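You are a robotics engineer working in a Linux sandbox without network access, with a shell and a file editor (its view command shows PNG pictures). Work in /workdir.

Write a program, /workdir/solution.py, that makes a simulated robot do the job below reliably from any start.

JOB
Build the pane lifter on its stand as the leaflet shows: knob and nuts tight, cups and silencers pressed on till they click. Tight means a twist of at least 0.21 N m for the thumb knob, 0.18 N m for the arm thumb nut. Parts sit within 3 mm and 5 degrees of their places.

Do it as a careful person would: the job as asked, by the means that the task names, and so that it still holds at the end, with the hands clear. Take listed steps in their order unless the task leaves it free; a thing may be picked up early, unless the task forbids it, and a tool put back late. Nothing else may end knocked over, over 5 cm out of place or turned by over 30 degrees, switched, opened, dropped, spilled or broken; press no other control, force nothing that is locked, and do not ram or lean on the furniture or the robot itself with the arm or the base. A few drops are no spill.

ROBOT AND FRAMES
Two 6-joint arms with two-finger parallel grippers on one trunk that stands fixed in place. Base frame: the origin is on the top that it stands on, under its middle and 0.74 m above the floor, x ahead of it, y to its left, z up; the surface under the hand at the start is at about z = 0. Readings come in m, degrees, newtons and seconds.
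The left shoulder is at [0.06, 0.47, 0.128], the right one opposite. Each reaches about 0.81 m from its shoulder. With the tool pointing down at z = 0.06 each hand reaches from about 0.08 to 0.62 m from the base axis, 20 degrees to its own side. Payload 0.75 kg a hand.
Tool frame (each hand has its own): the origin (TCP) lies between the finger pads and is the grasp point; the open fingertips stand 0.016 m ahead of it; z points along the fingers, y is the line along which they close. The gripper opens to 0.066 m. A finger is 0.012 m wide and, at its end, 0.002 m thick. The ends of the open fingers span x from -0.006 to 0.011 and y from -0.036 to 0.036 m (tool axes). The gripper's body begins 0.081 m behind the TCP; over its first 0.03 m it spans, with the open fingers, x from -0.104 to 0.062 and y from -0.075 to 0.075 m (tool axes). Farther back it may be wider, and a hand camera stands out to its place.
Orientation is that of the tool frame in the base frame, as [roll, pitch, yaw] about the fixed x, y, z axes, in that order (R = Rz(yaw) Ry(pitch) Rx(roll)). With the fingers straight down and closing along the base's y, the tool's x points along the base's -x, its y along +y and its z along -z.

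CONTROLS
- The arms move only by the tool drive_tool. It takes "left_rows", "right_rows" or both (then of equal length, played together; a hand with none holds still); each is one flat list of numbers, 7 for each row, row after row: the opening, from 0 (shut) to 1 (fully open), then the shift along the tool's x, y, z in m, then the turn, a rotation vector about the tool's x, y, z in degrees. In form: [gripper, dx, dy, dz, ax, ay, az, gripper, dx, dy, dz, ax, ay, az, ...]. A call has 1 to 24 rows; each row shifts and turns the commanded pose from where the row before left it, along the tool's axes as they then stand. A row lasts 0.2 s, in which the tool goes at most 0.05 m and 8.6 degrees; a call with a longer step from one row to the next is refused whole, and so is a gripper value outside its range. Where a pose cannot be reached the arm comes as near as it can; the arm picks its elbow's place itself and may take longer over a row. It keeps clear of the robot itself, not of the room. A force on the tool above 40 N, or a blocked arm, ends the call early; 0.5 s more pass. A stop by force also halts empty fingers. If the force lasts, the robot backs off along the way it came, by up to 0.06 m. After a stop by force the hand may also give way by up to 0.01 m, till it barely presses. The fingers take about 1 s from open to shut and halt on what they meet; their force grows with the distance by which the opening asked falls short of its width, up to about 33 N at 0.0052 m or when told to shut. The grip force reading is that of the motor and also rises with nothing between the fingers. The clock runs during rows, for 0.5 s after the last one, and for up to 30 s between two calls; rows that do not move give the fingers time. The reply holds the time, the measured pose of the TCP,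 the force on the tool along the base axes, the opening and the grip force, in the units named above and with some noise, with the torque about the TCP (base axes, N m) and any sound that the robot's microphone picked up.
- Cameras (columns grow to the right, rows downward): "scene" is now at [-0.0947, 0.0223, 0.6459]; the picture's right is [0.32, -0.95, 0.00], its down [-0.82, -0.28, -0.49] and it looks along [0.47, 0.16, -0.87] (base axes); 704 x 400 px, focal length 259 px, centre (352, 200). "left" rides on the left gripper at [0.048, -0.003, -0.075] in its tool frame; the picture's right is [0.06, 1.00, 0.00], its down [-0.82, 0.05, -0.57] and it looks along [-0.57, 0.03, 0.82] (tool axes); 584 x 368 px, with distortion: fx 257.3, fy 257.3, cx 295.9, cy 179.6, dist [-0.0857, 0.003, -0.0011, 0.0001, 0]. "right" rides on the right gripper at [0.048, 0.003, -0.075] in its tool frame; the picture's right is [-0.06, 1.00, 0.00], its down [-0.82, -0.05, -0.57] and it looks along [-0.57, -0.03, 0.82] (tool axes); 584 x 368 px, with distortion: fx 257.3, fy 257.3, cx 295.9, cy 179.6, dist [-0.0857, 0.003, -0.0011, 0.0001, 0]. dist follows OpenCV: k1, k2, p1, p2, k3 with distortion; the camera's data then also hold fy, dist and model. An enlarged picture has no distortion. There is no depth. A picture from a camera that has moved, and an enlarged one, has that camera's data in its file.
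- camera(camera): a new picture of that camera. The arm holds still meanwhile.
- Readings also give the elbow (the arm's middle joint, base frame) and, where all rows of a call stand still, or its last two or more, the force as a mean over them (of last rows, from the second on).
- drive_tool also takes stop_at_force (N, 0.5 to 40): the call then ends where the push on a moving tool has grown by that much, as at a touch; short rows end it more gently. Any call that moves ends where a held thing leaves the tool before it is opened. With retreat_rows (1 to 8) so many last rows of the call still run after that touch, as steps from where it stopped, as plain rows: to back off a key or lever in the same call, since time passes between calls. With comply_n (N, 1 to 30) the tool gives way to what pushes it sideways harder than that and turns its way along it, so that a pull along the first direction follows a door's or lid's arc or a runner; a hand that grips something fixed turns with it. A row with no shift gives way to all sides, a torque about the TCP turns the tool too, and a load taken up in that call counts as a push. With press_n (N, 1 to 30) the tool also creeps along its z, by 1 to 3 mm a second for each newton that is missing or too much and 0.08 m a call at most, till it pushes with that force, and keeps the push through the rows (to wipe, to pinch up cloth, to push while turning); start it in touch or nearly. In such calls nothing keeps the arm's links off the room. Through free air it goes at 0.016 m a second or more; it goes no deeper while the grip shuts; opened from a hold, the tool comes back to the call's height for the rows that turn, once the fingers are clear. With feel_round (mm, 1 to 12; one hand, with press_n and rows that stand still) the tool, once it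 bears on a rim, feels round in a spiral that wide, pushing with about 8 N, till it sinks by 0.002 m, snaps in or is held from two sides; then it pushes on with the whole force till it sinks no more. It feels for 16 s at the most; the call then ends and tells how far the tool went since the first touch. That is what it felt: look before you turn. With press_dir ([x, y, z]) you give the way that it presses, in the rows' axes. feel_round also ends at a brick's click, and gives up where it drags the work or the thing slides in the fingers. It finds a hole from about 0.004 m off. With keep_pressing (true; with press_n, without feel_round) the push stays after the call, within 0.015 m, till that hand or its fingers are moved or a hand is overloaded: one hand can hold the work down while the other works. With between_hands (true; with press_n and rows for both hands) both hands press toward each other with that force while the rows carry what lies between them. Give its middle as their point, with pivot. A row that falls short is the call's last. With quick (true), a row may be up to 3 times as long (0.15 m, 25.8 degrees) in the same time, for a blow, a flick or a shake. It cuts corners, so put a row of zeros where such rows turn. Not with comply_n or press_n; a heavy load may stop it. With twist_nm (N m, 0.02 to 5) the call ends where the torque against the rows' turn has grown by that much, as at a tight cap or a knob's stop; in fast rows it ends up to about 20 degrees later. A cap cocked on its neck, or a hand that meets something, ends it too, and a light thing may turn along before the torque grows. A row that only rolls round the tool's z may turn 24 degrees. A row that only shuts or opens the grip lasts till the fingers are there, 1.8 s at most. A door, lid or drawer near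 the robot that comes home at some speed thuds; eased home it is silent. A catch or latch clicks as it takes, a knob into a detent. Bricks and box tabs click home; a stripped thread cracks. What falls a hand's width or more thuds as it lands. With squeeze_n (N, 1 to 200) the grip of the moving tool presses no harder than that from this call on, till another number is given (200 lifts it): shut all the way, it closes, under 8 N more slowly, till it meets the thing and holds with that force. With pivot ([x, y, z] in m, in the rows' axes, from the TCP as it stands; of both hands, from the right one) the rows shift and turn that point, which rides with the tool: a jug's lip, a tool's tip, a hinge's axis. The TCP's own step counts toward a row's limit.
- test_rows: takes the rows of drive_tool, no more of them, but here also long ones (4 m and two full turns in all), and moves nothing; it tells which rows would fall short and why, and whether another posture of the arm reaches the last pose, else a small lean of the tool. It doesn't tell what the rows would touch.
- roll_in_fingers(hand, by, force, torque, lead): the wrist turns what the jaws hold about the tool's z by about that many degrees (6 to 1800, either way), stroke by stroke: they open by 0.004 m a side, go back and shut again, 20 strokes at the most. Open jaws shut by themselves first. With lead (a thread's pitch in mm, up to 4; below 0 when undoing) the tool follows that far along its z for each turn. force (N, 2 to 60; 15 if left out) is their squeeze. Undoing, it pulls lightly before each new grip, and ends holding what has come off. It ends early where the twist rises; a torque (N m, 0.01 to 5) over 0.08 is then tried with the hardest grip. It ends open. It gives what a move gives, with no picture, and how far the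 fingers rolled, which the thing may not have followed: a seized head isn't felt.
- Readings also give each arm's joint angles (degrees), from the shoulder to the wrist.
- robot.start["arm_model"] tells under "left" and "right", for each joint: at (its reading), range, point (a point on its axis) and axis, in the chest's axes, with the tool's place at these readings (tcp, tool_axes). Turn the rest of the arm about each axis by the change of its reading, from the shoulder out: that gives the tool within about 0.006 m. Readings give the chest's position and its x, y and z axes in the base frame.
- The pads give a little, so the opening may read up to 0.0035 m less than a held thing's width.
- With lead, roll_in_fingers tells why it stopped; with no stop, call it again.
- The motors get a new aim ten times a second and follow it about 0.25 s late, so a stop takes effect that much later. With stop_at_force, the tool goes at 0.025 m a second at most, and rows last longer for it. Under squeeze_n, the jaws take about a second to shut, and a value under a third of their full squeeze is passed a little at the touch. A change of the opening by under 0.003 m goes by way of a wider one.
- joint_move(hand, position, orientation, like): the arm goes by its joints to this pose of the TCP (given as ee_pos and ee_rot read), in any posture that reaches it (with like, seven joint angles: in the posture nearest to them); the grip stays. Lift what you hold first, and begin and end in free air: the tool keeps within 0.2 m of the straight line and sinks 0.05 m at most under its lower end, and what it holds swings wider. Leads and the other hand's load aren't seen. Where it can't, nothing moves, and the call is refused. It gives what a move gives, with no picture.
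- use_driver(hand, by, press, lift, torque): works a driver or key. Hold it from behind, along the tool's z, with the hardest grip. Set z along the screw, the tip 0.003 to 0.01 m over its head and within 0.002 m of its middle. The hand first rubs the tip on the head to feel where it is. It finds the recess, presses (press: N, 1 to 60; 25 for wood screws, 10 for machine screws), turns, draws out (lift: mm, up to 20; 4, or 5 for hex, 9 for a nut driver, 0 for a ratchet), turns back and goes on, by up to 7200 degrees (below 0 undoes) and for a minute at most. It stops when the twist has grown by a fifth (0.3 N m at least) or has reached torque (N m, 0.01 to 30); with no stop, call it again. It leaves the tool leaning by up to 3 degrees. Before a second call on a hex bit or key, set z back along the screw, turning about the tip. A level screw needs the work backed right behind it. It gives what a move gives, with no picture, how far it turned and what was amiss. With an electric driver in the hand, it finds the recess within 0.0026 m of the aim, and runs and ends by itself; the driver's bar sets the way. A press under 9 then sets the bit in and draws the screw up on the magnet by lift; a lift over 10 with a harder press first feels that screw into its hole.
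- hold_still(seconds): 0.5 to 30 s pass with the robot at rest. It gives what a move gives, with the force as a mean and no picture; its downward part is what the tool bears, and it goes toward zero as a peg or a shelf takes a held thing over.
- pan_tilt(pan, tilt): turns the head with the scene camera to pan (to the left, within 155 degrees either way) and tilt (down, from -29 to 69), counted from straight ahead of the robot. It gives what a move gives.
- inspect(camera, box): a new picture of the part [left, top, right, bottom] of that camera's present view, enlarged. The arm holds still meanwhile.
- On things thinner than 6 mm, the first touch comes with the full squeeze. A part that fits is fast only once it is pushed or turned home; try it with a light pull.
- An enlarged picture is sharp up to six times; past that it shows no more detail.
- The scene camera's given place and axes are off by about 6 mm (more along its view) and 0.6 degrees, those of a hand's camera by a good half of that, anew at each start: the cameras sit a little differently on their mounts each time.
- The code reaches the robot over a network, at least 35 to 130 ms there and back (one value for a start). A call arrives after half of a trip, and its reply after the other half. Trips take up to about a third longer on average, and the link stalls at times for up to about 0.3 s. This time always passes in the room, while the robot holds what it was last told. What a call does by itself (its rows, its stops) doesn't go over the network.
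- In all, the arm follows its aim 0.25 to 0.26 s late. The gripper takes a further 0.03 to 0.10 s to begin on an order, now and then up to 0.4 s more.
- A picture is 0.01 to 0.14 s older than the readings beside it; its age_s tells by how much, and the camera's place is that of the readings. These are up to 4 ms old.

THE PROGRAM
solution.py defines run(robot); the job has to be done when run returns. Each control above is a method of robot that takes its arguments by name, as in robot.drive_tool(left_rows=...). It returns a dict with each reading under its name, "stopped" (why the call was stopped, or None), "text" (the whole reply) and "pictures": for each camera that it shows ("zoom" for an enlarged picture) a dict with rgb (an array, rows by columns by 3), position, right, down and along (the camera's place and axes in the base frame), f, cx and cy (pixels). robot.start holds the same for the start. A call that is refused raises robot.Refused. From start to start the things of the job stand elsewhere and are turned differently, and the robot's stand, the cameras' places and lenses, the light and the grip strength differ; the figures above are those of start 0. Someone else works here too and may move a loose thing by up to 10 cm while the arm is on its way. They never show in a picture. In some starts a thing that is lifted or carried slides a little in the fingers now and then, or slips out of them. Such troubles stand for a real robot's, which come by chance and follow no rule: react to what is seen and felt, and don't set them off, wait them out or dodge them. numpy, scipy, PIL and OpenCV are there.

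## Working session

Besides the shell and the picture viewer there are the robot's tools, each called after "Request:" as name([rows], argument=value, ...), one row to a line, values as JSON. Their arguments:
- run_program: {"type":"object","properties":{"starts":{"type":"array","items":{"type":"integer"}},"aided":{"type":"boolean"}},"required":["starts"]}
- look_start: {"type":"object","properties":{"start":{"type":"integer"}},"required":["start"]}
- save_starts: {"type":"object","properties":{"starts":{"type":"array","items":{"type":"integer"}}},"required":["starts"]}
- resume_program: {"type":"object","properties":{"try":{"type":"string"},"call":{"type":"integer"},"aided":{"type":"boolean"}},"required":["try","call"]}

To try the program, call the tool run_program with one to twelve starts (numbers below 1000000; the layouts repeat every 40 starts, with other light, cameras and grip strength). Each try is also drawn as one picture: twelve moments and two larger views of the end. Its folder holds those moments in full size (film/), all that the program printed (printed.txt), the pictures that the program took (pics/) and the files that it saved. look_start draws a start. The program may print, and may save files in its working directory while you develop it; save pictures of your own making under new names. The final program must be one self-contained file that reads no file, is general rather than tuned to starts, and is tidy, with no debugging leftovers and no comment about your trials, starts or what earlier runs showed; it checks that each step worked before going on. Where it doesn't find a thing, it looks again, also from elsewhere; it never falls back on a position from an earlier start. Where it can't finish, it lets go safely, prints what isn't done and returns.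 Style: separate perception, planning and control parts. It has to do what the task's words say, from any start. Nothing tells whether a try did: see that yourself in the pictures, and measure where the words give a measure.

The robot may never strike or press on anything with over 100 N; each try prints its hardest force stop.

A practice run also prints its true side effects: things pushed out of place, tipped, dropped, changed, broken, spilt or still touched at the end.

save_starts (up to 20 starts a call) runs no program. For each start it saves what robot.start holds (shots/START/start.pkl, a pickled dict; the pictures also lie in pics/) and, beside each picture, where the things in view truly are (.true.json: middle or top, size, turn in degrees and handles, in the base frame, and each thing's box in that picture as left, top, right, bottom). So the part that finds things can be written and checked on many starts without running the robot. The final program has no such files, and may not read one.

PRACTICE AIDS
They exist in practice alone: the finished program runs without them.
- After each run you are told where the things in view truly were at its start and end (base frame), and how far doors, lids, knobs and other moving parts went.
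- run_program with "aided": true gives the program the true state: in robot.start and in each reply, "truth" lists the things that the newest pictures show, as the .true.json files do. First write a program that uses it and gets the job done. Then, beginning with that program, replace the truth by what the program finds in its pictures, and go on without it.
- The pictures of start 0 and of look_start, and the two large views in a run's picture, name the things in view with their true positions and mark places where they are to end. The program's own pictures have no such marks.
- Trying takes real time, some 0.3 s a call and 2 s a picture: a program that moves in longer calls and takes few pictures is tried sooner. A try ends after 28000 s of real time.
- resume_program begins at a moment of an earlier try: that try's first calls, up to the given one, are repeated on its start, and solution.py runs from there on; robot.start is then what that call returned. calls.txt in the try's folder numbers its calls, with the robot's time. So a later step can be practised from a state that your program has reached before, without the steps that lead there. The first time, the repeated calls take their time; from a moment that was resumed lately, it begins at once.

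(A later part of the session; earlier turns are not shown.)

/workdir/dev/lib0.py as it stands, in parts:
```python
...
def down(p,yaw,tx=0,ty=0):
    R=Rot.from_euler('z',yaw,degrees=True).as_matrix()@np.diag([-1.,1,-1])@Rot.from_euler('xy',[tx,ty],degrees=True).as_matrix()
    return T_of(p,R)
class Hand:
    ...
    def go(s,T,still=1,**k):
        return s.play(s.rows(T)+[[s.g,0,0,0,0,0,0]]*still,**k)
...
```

View /workdir/pics/a.png

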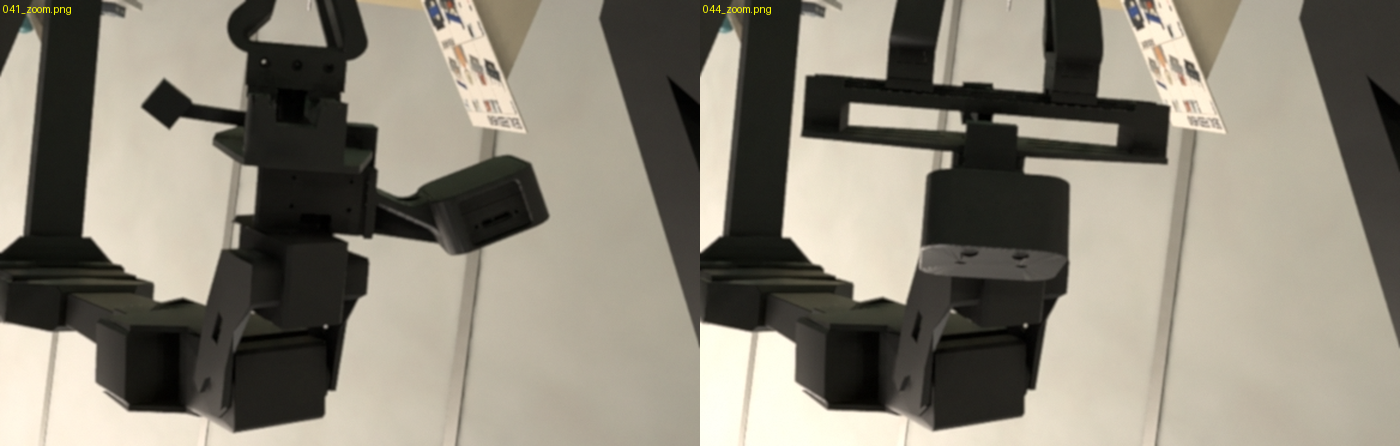

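```bash
cd /workdir; cat > solution.py <<'EOF'
import sys; sys.path.insert(0,'/workdir/dev')
from lib0 import *
def run(robot):
    fr=[]
    L,R=Hand(robot,'left'),Hand(robot,'right')
    L.go(down([0.3,0.5,0.3],0)); R.go(down([0.25,-0.25,0.2],0))
    rng=np.random.default_rng(0)
    for k in range(16):
        d=[0.54,0.5,0.44,0.3][k%4]; az=np.radians(rng.uniform(55,65)); tilt=[0,0,30,0][k%4]
        if tilt: d=0.62
        er=np.array([np.cos(az),np.sin(az),0]); et=np.array([-er[1],er[0],0])
        p=np.array([0.06,-0.47,0.13 if d>.35 else 0.08])+d*er
        T=down(p,np.degrees(az)+(0 if tilt else rng.uniform(-60,60)),0,-tilt)
        U=T.copy(); U[2,3]+=0.03; R.go(U,still=0)
        seq=[]; gain=1.0 if k<8 else 0.7
        off=np.zeros(3)
        for dz in (10,10,8,6,4,2,0,0,0,0,-2,-4,-8):
            U=T.copy(); tgt=p+[0,0,dz/1000]; U[:3,3]=tgt+off
            r=R.go(U,still=0); e=np.array(r['right_ee_pos'])-tgt
            seq.append([dz,e@er*1000,e@et*1000,e[2]*1000,off@er*1000,off@et*1000,off[2]*1000])
            off=off-gain*e
        fr.append((d,gain,np.array(seq)))
        U=T.copy(); U[2,3]+=0.04; R.go(U,still=0)
    pickle.dump(fr,open('log.pkl','wb'))
EOF
```

```text
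(no output)
```

Request:
run_program(starts=[1,13])

```text
start 1: the program ran to its end; ended at 226 s after 242 calls; force stops 0; side effects: none; picture: runs/009_start1/film.png
truly, at the start (base frame, m): main beam middle [0.052, 0.273, 0.018], turned -113.0 degrees; vacuum ejector middle [0.431, 0.462, 0.011], turned 52.0 degrees; cross arm middle [0.225, 0.225, 0.025], turned 98.0 degrees; buffer sleeve middle [0.279, -0.322, 0.012], turned 124.0 degrees; buffer sleeve middle [0.118, -0.034, 0.012], turned 125.0 degrees; cross arm middle [0.353, 0.363, 0.025], turned -94.0 degrees; buffer sleeve middle [0.204, -0.439, 0.012], turned 6.0 degrees; buffer sleeve middle [0.382, -0.407, 0.012], turned -171.0 degrees; thumb knob middle [0.202, -0.09, 0.01], turned 177.0 degrees; arm thumb nut middle [0.515, -0.304, 0.008], turned -133.0 degrees; exhaust silencer middle [0.318, -0.071, 0.016], turned 79.0 degrees; bellows suction cup middle [0.144, 0.045, 0.016], turned 131.0 degrees; bellows suction cup middle [0.382, 0.04, 0.016], turned 131.0 degrees; arm thumb nut middle [0.1, -0.107, 0.008], turned -178.0 degrees; exhaust silencer middle [0.214, -0.204, 0.016], turned 110.0 degrees; bellows suction cup middle [0.413, -0.099, 0.016], turned -44.0 degrees
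truly, at the end (base frame, m): main beam middle [0.052, 0.273, 0.018], turned -113.0 degrees; vacuum ejector middle [0.431, 0.462, 0.011], turned 52.0 degrees; cross arm middle [0.225, 0.225, 0.025], turned 98.0 degrees; buffer sleeve middle [0.118, -0.034, 0.012], turned 125.0 degrees; cross arm middle [0.353, 0.363, 0.025], turned -94.0 degrees; buffer sleeve middle [0.204, -0.439, 0.012], turned 6.0 degrees; buffer sleeve middle [0.382, -0.407, 0.012], turned -171.0 degrees; thumb knob middle [0.202, -0.09, 0.01], turned 177.0 degrees; arm thumb nut middle [0.515, -0.304, 0.008], turned -133.0 degrees; exhaust silencer middle [0.318, -0.071, 0.016], turned 79.0 degrees; bellows suction cup middle [0.144, 0.045, 0.016], turned 131.0 degrees; bellows suction cup middle [0.382, 0.04, 0.016], turned 131.0 degrees; arm thumb nut middle [0.1, -0.107, 0.008], turned -178.0 degrees; exhaust silencer middle [0.214, -0.204, 0.016], turned 110.0 degrees; bellows suction cup middle [0.413, -0.099, 0.016], turned -44.0 degrees; bellows suction cup middle [0.131, -0.332, 0.016], turned 94.0 degrees

start 13: the program ran to its end; ended at 221 s after 242 calls; force stops 0; side effects: none; picture: runs/009_start13/film.png
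truly, at the start (base frame, m): main beam middle [0.332, 0.366, 0.018], turned 96.0 degrees; vacuum ejector middle [0.494, 0.326, 0.011], turned -44.0 degrees; cross arm middle [0.38, 0.184, 0.025], turned 93.0 degrees; buffer sleeve middle [0.362, -0.222, 0.012], turned -116.0 degrees; buffer sleeve middle [0.257, 0.081, 0.012], turned 27.0 degrees; cross arm middle [0.152, 0.212, 0.025], turned -35.0 degrees; buffer sleeve middle [0.223, -0.318, 0.012], turned 30.0 degrees; buffer sleeve middle [0.521, -0.209, 0.012], turned 47.0 degrees; thumb knob middle [0.507, -0.06, 0.01], turned 13.0 degrees; arm thumb nut middle [0.507, 0.17, 0.008], turned -12.0 degrees; exhaust silencer middle [0.374, -0.443, 0.016], turned 176.0 degrees; bellows suction cup middle [0.18, 0.024, 0.016], turned -54.0 degrees; bellows suction cup middle [0.441, 0.094, 0.016], turned 131.0 degrees; arm thumb nut middle [0.374, -0.298, 0.008], turned 148.0 degrees; exhaust silencer middle [0.541, -0.324, 0.016], turned 64.0 degrees; bellows suction cup middle [0.462, -0.161, 0.016], turned -176.0 degrees
truly, at the end (base frame, m): main beam middle [0.332, 0.366, 0.018], turned 96.0 degrees; vacuum ejector middle [0.494, 0.326, 0.011], turned -44.0 degrees; cross arm middle [0.38, 0.184, 0.025], turned 93.0 degrees; buffer sleeve middle [0.362, -0.222, 0.012], turned -116.0 degrees; buffer sleeve middle [0.257, 0.081, 0.012], turned 27.0 degrees; cross arm middle [0.152, 0.212, 0.025], turned -35.0 degrees; buffer sleeve middle [0.521, -0.209, 0.012], turned 47.0 degrees; thumb knob middle [0.507, -0.06, 0.01], turned 13.0 degrees; arm thumb nut middle [0.507, 0.17, 0.008], turned -12.0 degrees; bellows suction cup middle [0.18, 0.024, 0.016], turned -54.0 degrees; bellows suction cup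 middle [0.441, 0.094, 0.016], turned 131.0 degrees; arm thumb nut middle [0.374, -0.298, 0.008], turned 148.0 degrees; exhaust silencer middle [0.541, -0.324, 0.016], turned 64.0 degrees; bellows suction cup middle [0.462, -0.161, 0.016], turned -176.0 degrees; bellows suction cup middle [0.149, -0.224, 0.016], turned 100.0 degrees
```

```bash
cd /workdir; ls; ls dev src runs; cat solution.py; cat dev/lib0.py; cat src/a_geom.py
```

```text
dev
pics
runs
shots
solution.py
src
start0
dev:
__pycache__
ba_in.pkl
ba_out.pkl
kin0.py
lib0.py
mont.py
res.pkl
shapes0.py
t1.py
t10.py
t11.py
t12.py
t2.py
t3.py
t4.py
t5.py
t6.py
t7.py
t8.py
t9.py
view0.py

runs:
002_start1
003_start1
004_start1
005_start1
006_start1
006_start13
006_start4
006_start7
007_start1
008_start1
009_start1
009_start13

src:
__pycache__
a_geom.py
import sys; sys.path.insert(0,'/workdir/dev')
from lib0 import *
def run(robot):
    fr=[]
    L,R=Hand(robot,'left'),Hand(robot,'right')
    L.go(down([0.3,0.5,0.3],0)); R.go(down([0.25,-0.25,0.2],0))
    rng=np.random.default_rng(0)
    for k in range(16):
        d=[0.54,0.5,0.44,0.3][k%4]; az=np.radians(rng.uniform(55,65)); tilt=[0,0,30,0][k%4]
        if tilt: d=0.62
        er=np.array([np.cos(az),np.sin(az),0]); et=np.array([-er[1],er[0],0])
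        p=np.array([0.06,-0.47,0.13 if d>.35 else 0.08])+d*er
        T=down(p,np.degrees(az)+(0 if tilt else rng.uniform(-60,60)),0,-tilt)
        U=T.copy(); U[2,3]+=0.03; R.go(U,still=0)
        seq=[]; gain=1.0 if k<8 else 0.7
        off=np.zeros(3)
        for dz in (10,10,8,6,4,2,0,0,0,0,-2,-4,-8):
            U=T.copy(); tgt=p+[0,0,dz/1000]; U[:3,3]=tgt+off
            r=R.go(U,still=0); e=np.array(r['right_ee_pos'])-tgt
            seq.append([dz,e@er*1000,e@et*1000,e[2]*1000,off@er*1000,off@et*1000,off[2]*1000])
            off=off-gain*e
        fr.append((d,gain,np.array(seq)))
        U=T.copy(); U[2,3]+=0.04; R.go(U,still=0)
    pickle.dump(fr,open('log.pkl','wb'))
import numpy as np, time, pickle
from scipy.spatial.transform import Rotation as Rot
def T_of(p,R):
    T=np.eye(4); T[:3,:3]=R; T[:3,3]=p; return T
def read_pose(r,h):
    return T_of(r[h+'_ee_pos'],Rot.from_euler('xyz',r[h+'_ee_rot'],degrees=True).as_matrix())
def down(p,yaw,tx=0,ty=0):
    R=Rot.from_euler('z',yaw,degrees=True).as_matrix()@np.diag([-1.,1,-1])@Rot.from_euler('xy',[tx,ty],degrees=True).as_matrix()
    return T_of(p,R)
class Hand:
    def __init__(s,robot,h):
        s.robot=robot; s.h=h; s.cmd=read_pose(robot.start,h); s.g=1.0; s.r=robot.start
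    def rows(s,T,step=0.045,ang=8.3,n=None):
        d=T[:3,3]-s.cmd[:3,3]; w=Rot.from_matrix(s.cmd[:3,:3].T@T[:3,:3]).as_rotvec()
        n=n or max(1,int(np.ceil(max(np.linalg.norm(d)/step,np.degrees(np.linalg.norm(w))/ang))))
        R=s.cmd[:3,:3]; out=[]
        for i in range(n):
            out.append([s.g,*(R.T@d/n),*np.degrees(w/n)]); R=R@Rot.from_rotvec(w/n).as_matrix()
        s.cmd=T.copy(); return out
    def play(s,rows,**k):
        for i in range(0,len(rows),24):
            s.r=s.robot.drive_tool(**{s.h+'_rows':[float(x) for r in rows[i:i+24] for x in r]},**k)
            if s.r['stopped']: print('STOP',s.r['stopped']); break
        return s.r
    def go(s,T,still=1,**k):
        return s.play(s.rows(T)+[[s.g,0,0,0,0,0,0]]*still,**k)
def slim(r):
    return {k:v for k,v in r.items() if k not in('text',)}
import numpy as np
import cv2
from scipy.spatial import ConvexHull
from scipy.spatial.transform import Rotation

MM = 0.001
UP = np.array([0.0, 0.0, 1.0])


# ======================================================================================
# Rigid motions
# ======================================================================================

def turn(vector):
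    return cv2.Rodrigues(np.array(vector, float))[0]


def turn_vector(matrix):
    return Rotation.from_matrix(matrix).as_rotvec()


def frame(position=(0.0, 0.0, 0.0), axes=None):
    pose = np.eye(4)
    pose[:3, 3] = position
    if axes is not None:
        pose[:3, :3] = axes
    return pose


def flat(x, y, z=0.0, yaw=0.0):
    return frame((x, y, z), turn(UP * yaw))


def inverse(pose):
    return frame(-pose[:3, :3].T @ pose[:3, 3], pose[:3, :3].T)


def apply(pose, points):
    return np.asarray(points, float) @ pose[:3, :3].T + pose[:3, 3]


def nudge(step):
    """A pose from three shifts and a rotation vector."""
    return frame(step[:3], turn(step[3:]))


def difference(start, end):
    """The step, in the axes of start, that leads to end."""
    change = inverse(start) @ end
    return np.r_[change[:3, 3], turn_vector(change[:3, :3])]


def adjoint(pose):
    """Carries a small step from the axes of pose into the axes around it."""
    x, y, z = pose[:3, 3]
    result = np.zeros((6, 6))
    result[:3, :3] = result[3:, 3:] = pose[:3, :3]
    result[:3, 3:] = np.array([[0, -z, y], [z, 0, -x], [-y, x, 0]]) @ pose[:3, :3]
    return result


def shifted(pose, shift):
    return frame(pose[:3, 3] + shift, pose[:3, :3])


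def heading(pose):
    return np.arctan2(pose[1, 0], pose[0, 0])


def wrap(angle, period=2 * np.pi):
    return (angle + period / 2) % period - period / 2


def unit(vectors):
    return vectors / np.maximum(np.linalg.norm(vectors, axis=-1, keepdims=True), 1e-12)


# ======================================================================================
# Shapes
# ======================================================================================

class Solid:
    """A convex piece, kept as corner points and bounding planes."""

    def __init__(self, corners):
        self.corners = np.array(corners, float)
        planes = np.unique(ConvexHull(self.corners).equations.round(7), axis=0)
        self.normals, self.offsets = planes[:, :3], planes[:, 3]
        self.middle = (self.corners.min(0) + self.corners.max(0)) / 2
        self.radius = np.linalg.norm(self.corners - self.middle, axis=1).max()

    def distance(self, points):
        return (points @ self.normals.T + self.offsets).max(1)

    def hides(self, eye, points, margin):
        """Which sight lines from the eye to the points pass through this piece."""
        rays = points - eye
        along = np.clip(rays @ (self.middle - eye) / (rays * rays).sum(1), 0, 1)
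        hidden = np.linalg.norm(eye + along[:, None] * rays - self.middle, axis=1) < self.radius + max(margin, 0)
        if hidden.any():
            slope = rays[hidden] @ self.normals.T
            slope[np.abs(slope) < 1e-12] = 1e-12
            crossing = (margin - self.normals @ eye - self.offsets) / slope
            enter = np.where(slope < 0, crossing, 0).max(1)
            leave = np.where(slope > 0, crossing, 1).min(1)
            hidden[hidden] = enter < leave
        return hidden


class Shape:
    """Convex pieces with the edges that a camera can find on them. Sizes are given in mm."""

    def __init__(self):
        self.solids, self.lines, self.rings, self.cones = [], [], [], []

    def line(self, start, end):
        self.lines.append((np.array(start, float) * MM, np.array(end, float) * MM))
        return self

    def outline(self, corners):
        for start, end in zip(corners, corners[1:] + corners[:1]):
            self.line(start, end)
        return self

    def ring(self, x, y, z, radius):
        self.rings.append((np.array([x, y, z], float) * MM, radius * MM))
        return self

    def hull(self, corners):
        self.solids.append(Solid(np.array(corners, float) * MM))
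        return self

    def box(self, x0, x1, y0, y1, z0, z1, foot=True):
        plan = [(x0, y0), (x1, y0), (x1, y1), (x0, y1)]
        for z in (z0, z1) if foot else (z1,):
            self.outline([(x, y, z) for x, y in plan])
        return self.hull([(x, y, z) for x, y in plan for z in (z0, z1)])

    def cone(self, x, y, z0, z1, r0, r1=None, rims=(True, True), sides=True):
        r1 = r0 if r1 is None else r1
        angles = np.linspace(0, 2 * np.pi, 20, endpoint=False)
        for z, radius, seen in ((z0, r0, rims[0]), (z1, r1, rims[1])):
            if seen:
                self.ring(x, y, z, radius)
        if sides:
            self.cones.append(np.array([x, y, z0, z1, r0, r1]) * MM)
        return self.hull([(x + r * np.cos(a), y + r * np.sin(a), z) for z, r in ((z0, r0), (z1, r1)) for a in angles])

    @property
    def corners(self):
        return np.vstack([solid.corners for solid in self.solids])

    def distance(self, points):
        return np.min([solid.distance(points) for solid in self.solids], axis=0)

    def hides(self, eye, points, margin):
        hidden = np.zeros(len(points), bool)
        for solid in self.solids:
            hidden |= solid.hides(eye, points, margin)
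        return hidden

    def edges(self, eye, pitch):
        """Points on the edges seen from the eye, about pitch radians apart, and the edges' directions."""
        points, tangents = [], []
        lines = list(self.lines)
        for x, y, z0, z1, r0, r1 in self.cones:
            away = eye[:2] - (x, y)
            cosine = (r0 + (r1 - r0) * (eye[2] - z0) / (z1 - z0)) / max(np.hypot(*away), 1e-9)
            if abs(cosine) < 1:
                for side in (-1, 1):
                    angle = np.arctan2(away[1], away[0]) + side * np.arccos(cosine)
                    out = np.array([np.cos(angle), np.sin(angle), 0.0])
                    lines.append(((x, y, z0) + r0 * out, (x, y, z1) + r1 * out))
        for start, end in lines:
            count = int(min(np.linalg.norm(unit(end - eye) - unit(start - eye)) / pitch, 60))
            share = (np.arange(count)[:, None] + 1) / (count + 1)
            points.append(start + share * (end - start))
            tangents.append(np.tile(unit(end - start), (count, 1)))
        for middle, radius in self.rings:
            count = int(min(2 * np.pi * radius / np.linalg.norm(middle - eye) / pitch, 72))
            if count >= 5:
                angles = np.linspace(0, 2 * np.pi, count, endpoint=False)
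                points.append(middle + radius * np.c_[np.cos(angles), np.sin(angles), 0 * angles])
                tangents.append(np.c_[-np.sin(angles), np.cos(angles), 0 * angles])
        if not points:
            return np.zeros((0, 3)), np.zeros((0, 3))
        points, tangents = np.vstack(points), np.vstack(tangents)
        shown = ~self.hides(eye, points, -0.03 * MM)
        return points[shown], tangents[shown]
```

```bash
cd /workdir; cat dev/view0.py; cat dev/shapes0.py; cat dev/kin0.py
```

```text
import sys; sys.path.insert(0,'/workdir/src'); sys.path.insert(0,'/workdir/dev')
from a_geom import *
class View:
    OFF=0.5
    def __init__(s,p):
        s.rgb=p['rgb']; s.f=p['f']; s.c=np.array([p['cx'],p['cy']])-s.OFF; s.dist=np.array(p['dist']) if 'dist' in p else np.zeros(5)
        s.pose=frame(p['position'],Rotation.from_matrix(np.c_[p['right'],p['down'],p['along']]).as_matrix())
        s.size=np.array(s.rgb.shape[1::-1])
        im=np.sqrt(cv2.GaussianBlur(s.rgb.astype(np.float32),(0,0),0.8)+6)
        m=im.mean(2,keepdims=True); s.feat=(m+2.0*(im-m)).astype(np.float32)
    def project(s,P):
        x=P[:,:2]/np.maximum(P[:,2:],1e-3); k1,k2,p1,p2,k3=s.dist
        r2=np.minimum((x*x).sum(1),3.0); a,b=x.T; k=1+r2*(k1+r2*(k2+r2*k3))
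        return np.c_[a*k+2*p1*a*b+p2*(r2+2*a*a), b*k+p1*(r2+2*b*b)+2*p2*a*b]*s.f+s.c
    def rays(s,u):
        u=np.atleast_2d(u).astype(float); x=(u-s.c)/s.f
        for _ in range(8): x=x+(u-s.project(np.c_[x,np.ones(len(x))]))/s.f
        return np.c_[x,np.ones(len(x))]
    def match(s,u,n,rng):
        steps=np.arange(-np.ceil(rng)-1,np.ceil(rng)+1.01,0.5); t=np.c_[-n[:,1],n[:,0]]
        prof=0
        for k in(-1.2,0,1.2):
            g=(u[:,None]+steps[None,:,None]*n[:,None]+k*t[:,None]).astype(np.float32)
            prof=prof+cv2.remap(s.feat,g[...,0],g[...,1],cv2.INTER_CUBIC,borderMode=cv2.BORDER_REPLICATE)/3
        G=np.linalg.norm(prof[:,2:]-prof[:,:-2],axis=2); st=steps[1:-1]
        pk=np.zeros_like(G,bool); pk[:,1:-1]=(G[:,1:-1]>=G[:,2:])&(G[:,1:-1]>G[:,:-2])
        sc=np.where(pk,G/(G+0.8),0)*np.exp(-0.5*(st/(rng*0.7))**2)
        i=np.clip(sc.argmax(1),1,len(st)-2); r=np.arange(len(u)); a,b,c=G[r,i-1],G[r,i],G[r,i+1]
        off=st[i]+0.25*np.clip((a-c)/np.minimum(a-2*b+c,-1e-6),-1,1)
        w=np.where(sc.max(1)>0,np.clip((b-0.15)/0.6,0,1),0)
        return off,w
def samples(v,C,bodies,i,pitch=4,mask=None):
    sh,T=bodies[i]; M=inverse(C)@T; eye=inverse(M)[:3,3]
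    P,Tn=sh.edges(eye,pitch/v.f)
    Pc=apply(M,P); u=v.project(Pc)
    ok=(Pc[:,2]>0.02)&(u>3).all(1)&(u<v.size-4).all(1)
    W=apply(T,P)
    for j,(s2,T2) in enumerate(bodies):
        if j!=i and ok.any():
            I=inverse(T2); ok[ok]&=~s2.hides(apply(I,C[:3,3]),apply(I,W[ok]),-0.0001)
    if mask is not None: ok[ok]&=~mask[u[ok,1].astype(int),u[ok,0].astype(int)]
    P,Tn,Pc,u=P[ok],Tn[ok],Pc[ok],u[ok]
    d=unit(v.project(Pc+1e-4*Tn@M[:3,:3].T)-u)
    return P,u,np.c_[d[:,1],-d[:,0]]
from view0 import *
PAR=dict(
 sl=dict(r=9,h=24,ri=4.5),
 si=dict(r=8,h=31,zb=8.5,rs=4,ch=1),
 kn=dict(r=15.6,h=19,zb=7,rh=10,ri=4.5),
 nu=dict(r=12.8,h=16,zb=7,rh=9,ri=3.3),
 cu=dict(r=20,h=31,hl=1.5,rn=10,zn=19,rb=14,zb=14.5,zc=11,rc=10),
 st=dict(a=60,b=75,t=6,sa=48,sb=63,sr=4.8,sh=1,si=2,l0=-54.5,l1=-39.5,lb=40,rp=20,rd=34,z0=34,z1=48.5,rs=3.8,zs=92,py=22,rpin=2.5,zpin=66,tp=3),
 be=dict(a=118,b=16,t=11,r0=4.5,py=22,r1=3,sx=98,rs=3,zs=36,x0=79.5,x1=85,x2=111,x3=117.5,hr=4),
 ej=dict(a=53,b=16,t=22,r0=4.5,py=22,r1=3,sx=41,r2=4.3),
 ar=dict(a=73,b=12,t=11,r0=3.3,px=60,rp=4,zp=50,rw=9,tw=3),
 ho=dict(a=15,b=45,t=12,py=26,r=4.5,sr=4),
)
def make(k,p):
    S=Shape(); globals().update({'_'+a:b for a,b in p.items()})
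    if k=='sl': S.cone(0,0,0,_h,_r).ring(0,0,_h,_ri)
    if k=='si': S.cone(0,0,0,_zb,_rs,rims=(1,0)).cone(0,0,_zb,_h-_ch,_r,rims=(1,0)).cone(0,0,_h-_ch,_h,_r,_r-_ch,rims=(1,0),sides=False)
    if k in('kn','nu'): S.cone(0,0,0,_zb,_rh,rims=(0,0)).cone(0,0,_zb,_h,_r).ring(0,0,_h,_ri)
    if k=='cu':
        S.cone(0,0,0,_zc,_rc,rims=(1,0)).cone(0,0,_zc,_zb,_rn,_rb,rims=(0,1)).cone(0,0,_zb,_zn,_rb,_rn,rims=(0,0)).cone(0,0,_zn,_h-_hl,_rn,_r,rims=(0,0)).cone(0,0,_h-_hl,_h,_r,rims=(0,1),sides=False)
    if k=='st':
        S.box(-_a,_a,-_b,_b,0,_t)
        for i in(-1,1):
            for j in(-1,1): S.ring(i*_sa,j*_sb,_t+_sh,_sr).ring(i*_sa,j*_sb,_t+_sh,_si)
            S.cone(0,i*_py,_z1,_zpin-_tp,_rpin,rims=(0,0)).cone(0,i*_py,_zpin-_tp,_zpin,_rpin,1.4,rims=(0,1),sides=False)
        S.outline([(_l0,-_lb,_t),(_l1,-_lb,_t),(_l1,_lb,_t),(_l0,_lb,_t)])
        S.cone(0,0,_t,_z0,_rp,rims=(0,0),sides=False).cone(0,0,_z0,_z1,_rd).cone(0,0,_z1,_zs-0.8,_rs,rims=(0,0)).cone(0,0,_zs-0.8,_zs,_rs,_rs-.8,rims=(0,1),sides=False)
    if k=='be':
        S.box(-_a,_a,-_b,_b,0,_t).ring(0,0,_t,_r0)
        for i in(-1,1):
            S.ring(i*_py,0,_t,_r1).cone(i*_sx,0,_t,_zs,_rs,rims=(0,1))
            S.box(i*_x0,i*_x1,-_b,_b,_t,_t+_hr,foot=False).box(i*_x2,i*_x3,-_b,_b,_t,_t+_hr,foot=False)
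    if k=='ej':
        S.box(-_a,_a,-_b,_b,0,_t).ring(0,0,_t,_r0)
        for i in(-1,1): S.ring(i*_py,0,_t,_r1).ring(i*_sx,0,_t,_r2)
    if k=='ar':
        S.box(-_b,_b,-_a,_a,0,_t).ring(0,0,_t,_r0)
        for i in(-1,1): S.cone(0,i*_px,_t,_t+_tw,_rw,sides=False).cone(0,i*_px,_t+_tw,_zp,_rp,rims=(0,1))
    if k=='ho':
        S.box(-_a,_a,-_b,_b,0,_t).ring(0,0,_t,_sr)
        for i in(-1,1): S.ring(0,i*_py,_t,_r)
    return S
KEY={'beam':'be','ejector':'ej','arm':'ar','sleeve':'sl','knob':'kn','nut':'nu','silencer':'si','cup':'cu'}
def score_maps(v,spread):
    gx=cv2.Sobel(v.feat,cv2.CV_32F,1,0)/8; gy=cv2.Sobel(v.feat,cv2.CV_32F,0,1)/8
    xx,xy,yy=(gx*gx).sum(2),(gx*gy).sum(2),(gy*gy).sum(2); tot=xx+yy+1e-9
    out=[]
    for k in range(8):
        c,s=np.cos(k*np.pi/8),np.sin(k*np.pi/8); e=np.maximum(c*c*xx+2*c*s*xy+s*s*yy,0)
        m=(e/(e+0.15)*(e/tot)**4).astype(np.float32)
        out.append(cv2.GaussianBlur(cv2.dilate(m,np.ones((spread,spread))),(0,0),spread/3))
    return np.array(out)
def jac_cam(v,Pc):
    J=np.zeros((len(Pc),2,6)); u=v.project(Pc)
    D=np.stack([(v.project(Pc+1e-6*e)-u)/1e-6 for e in np.eye(3)],2)
    J[:,:,:3]=-D; J[:,:,3:]=-np.cross(Pc[:,None],D)
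    return J
def coarse(v,C,bodies,Cov,step=3,mask=None):
    S=[samples(v,C,bodies,i,6,mask) for i in range(len(bodies))]
    Pc=np.vstack([apply(inverse(C)@b[1],s[0]) for b,s in zip(bodies,S)]); u=np.vstack([s[1] for s in S]); n=np.vstack([s[2] for s in S])
    if len(u)>400: k=np.random.default_rng(0).choice(len(u),400,replace=False); Pc,u,n=Pc[k],u[k],n[k]
    L=np.linalg.cholesky(Cov); A=jac_cam(v,Pc).reshape(-1,6)@L
    U,sv,Vt=np.linalg.svd(A,full_matrices=False); px=sv/np.sqrt(len(u))
    g=[np.arange(-int(2.7*p/step),int(2.7*p/step)+1)*step/p for p in px[:3]]
    H=np.stack(np.meshgrid(*g),-1).reshape(-1,3); H=H[(H*H).sum(1)<9]
    M=score_maps(v,step); b=np.round(np.arctan2(n[:,1],n[:,0])/(np.pi/8)).astype(int)%8
    sc=[]
    for h in np.array_split(H,len(H)//2000+1):
        w=(u.ravel()+h@Vt[:3]@A.T).reshape(len(h),-1,2); w=np.clip(np.round(w).astype(int),0,v.size-1)
        sc.append(M[b,w[...,1],w[...,0]].mean(1))
    sc=np.concatenate(sc)-0.003*(H*H).sum(1)
    return C@nudge(L@(H[sc.argmax()]@Vt[:3])),sc.max()
def refine(v,C,bodies,Cov,rngs=(8,5,3,2),mask=None):
    C0=C.copy(); I=np.linalg.inv(Cov)
    for rng in rngs:
        S=[samples(v,C,bodies,i,4,mask) for i in range(len(bodies))]
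        W=np.vstack([apply(b[1],s[0]) for b,s in zip(bodies,S)]); u=np.vstack([s[1] for s in S]); n=np.vstack([s[2] for s in S])
        off,w=v.match(u,n,rng); tgt=u+n*off[:,None]
        for it in range(4):
            Pc=apply(inverse(C),W); r=((tgt-v.project(Pc))*n).sum(1); J=np.einsum('ni,nij->nj',n,jac_cam(v,Pc))
            ww=w/(1+(r/(rng/4))**2)**2
            C=C@nudge(np.linalg.solve(J.T@(J*ww[:,None])+I,J.T@(ww*r)+I@difference(C,C0)))
    return C,np.mean((np.abs(r)<1)&(w>0.3)),len(r)
def overlay(v,C,bodies,k=1):
    im=cv2.resize(v.rgb,None,fx=k,fy=k,interpolation=cv2.INTER_CUBIC)
    for i in range(len(bodies)):
        for x in samples(v,C,bodies,i,3)[1]: im[int((x[1]+.5)*k),int((x[0]+.5)*k)]=(255,0,255)
    return im
def finger_mask(views):
    g=np.max([cv2.GaussianBlur(v.rgb,(0,0),1).max(2) for v in views],0)
    return cv2.dilate((g<95).astype(np.uint8),np.ones((7,7)))>0
from shapes0 import *
from scipy.optimize import least_squares
import pickle
np.set_printoptions(precision=2,suppress=True,linewidth=180)
IDX=[0,1,3,4,5,6]
def read_pose(r,h): return frame(r[h+'_ee_pos'],Rotation.from_euler('xyz',r[h+'_ee_rot'],degrees=True).as_matrix())
class Kin:
    def __init__(s,m):
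        s.at=np.radians(m['at'])[IDX]; s.pt=np.array(m['point'])[IDX]+[0,0,.128]; s.ax=unit(np.array(m['axis'])[IDX])
        s.T0=frame(np.array(m['tcp'])+[0,0,.128],Rotation.from_matrix(np.array(m['tool_axes']).T).as_matrix())
    def fk(s,q,full=False):
        T=np.eye(4); P=[];A=[]
        for j in range(6):
            P.append(T[:3,:3]@s.pt[j]+T[:3,3]); A.append(T[:3,:3]@s.ax[j])
            R=turn(s.ax[j]*(q[j]-s.at[j])); T=T@frame(s.pt[j]-R@s.pt[j],R)
        T=T@s.T0
        return (T,np.array(P),np.array(A)) if full else T
    def jac(s,q):
        T,P,A=s.fk(q,True); return np.r_[np.cross(A,T[:3,3]-P).T,A.T]
    def ik(s,T,q):
        for _ in range(6):
            F=s.fk(q); q=q+np.linalg.solve(s.jac(q),np.r_[T[:3,3]-F[:3,3],turn_vector(T[:3,:3]@F[:3,:3].T)])
        return q
    def tau(s,q):
        T,P,A=s.fk(q,True)
        ms=[(1,(P[1]+P[2])/2,0.8),(2,(P[2]+P[3])/2,0.3),(3,(P[3]+P[4])/2,0.4),(4,(P[4]+P[5])/2,0.1),(5,T[:3,3]-0.1*T[:3,2],0.7)]
        return np.array([sum(A[j]@np.cross(c-P[j],[0,0,-9.81*m]) for k,c,m in ms if k>=j) for j in range(6)])
def prep(e,K):
    h=e['h']; e['qq']=np.radians(e['r'][h+'_joint angles'])[IDX]; e['Tt']=read_pose(e['r'],h); e['F']=K.fk(e['qq']); e['tau']=K.tau(e['qq'])
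    e['M']=inverse(e['Tt'])@View(e['pic']).pose
def cam(K,x,e):
    D=K.fk(e['qq']+x[:6]+x[12:18]*e['tau'])@inverse(e['F'])
    return nudge(x[18:24])@D@e['Tt']@nudge(x[6:12])@e['M']
def fit(K,E,sig,fs=2):
    def f(x): return np.r_[np.concatenate([e['L']@difference(e['C'],cam(K,x,e)) for e in E]),x/sig]
    return least_squares(f,np.zeros(len(sig)),x_scale=sig,loss='soft_l1',f_scale=fs)
def report(x): return f"dq {np.degrees(x[:6])} mount {x[6:9]*1000} {np.degrees(x[9:12])} c {np.degrees(x[12:18])} base {x[18:21]*1000} {np.degrees(x[21:24])}"
```

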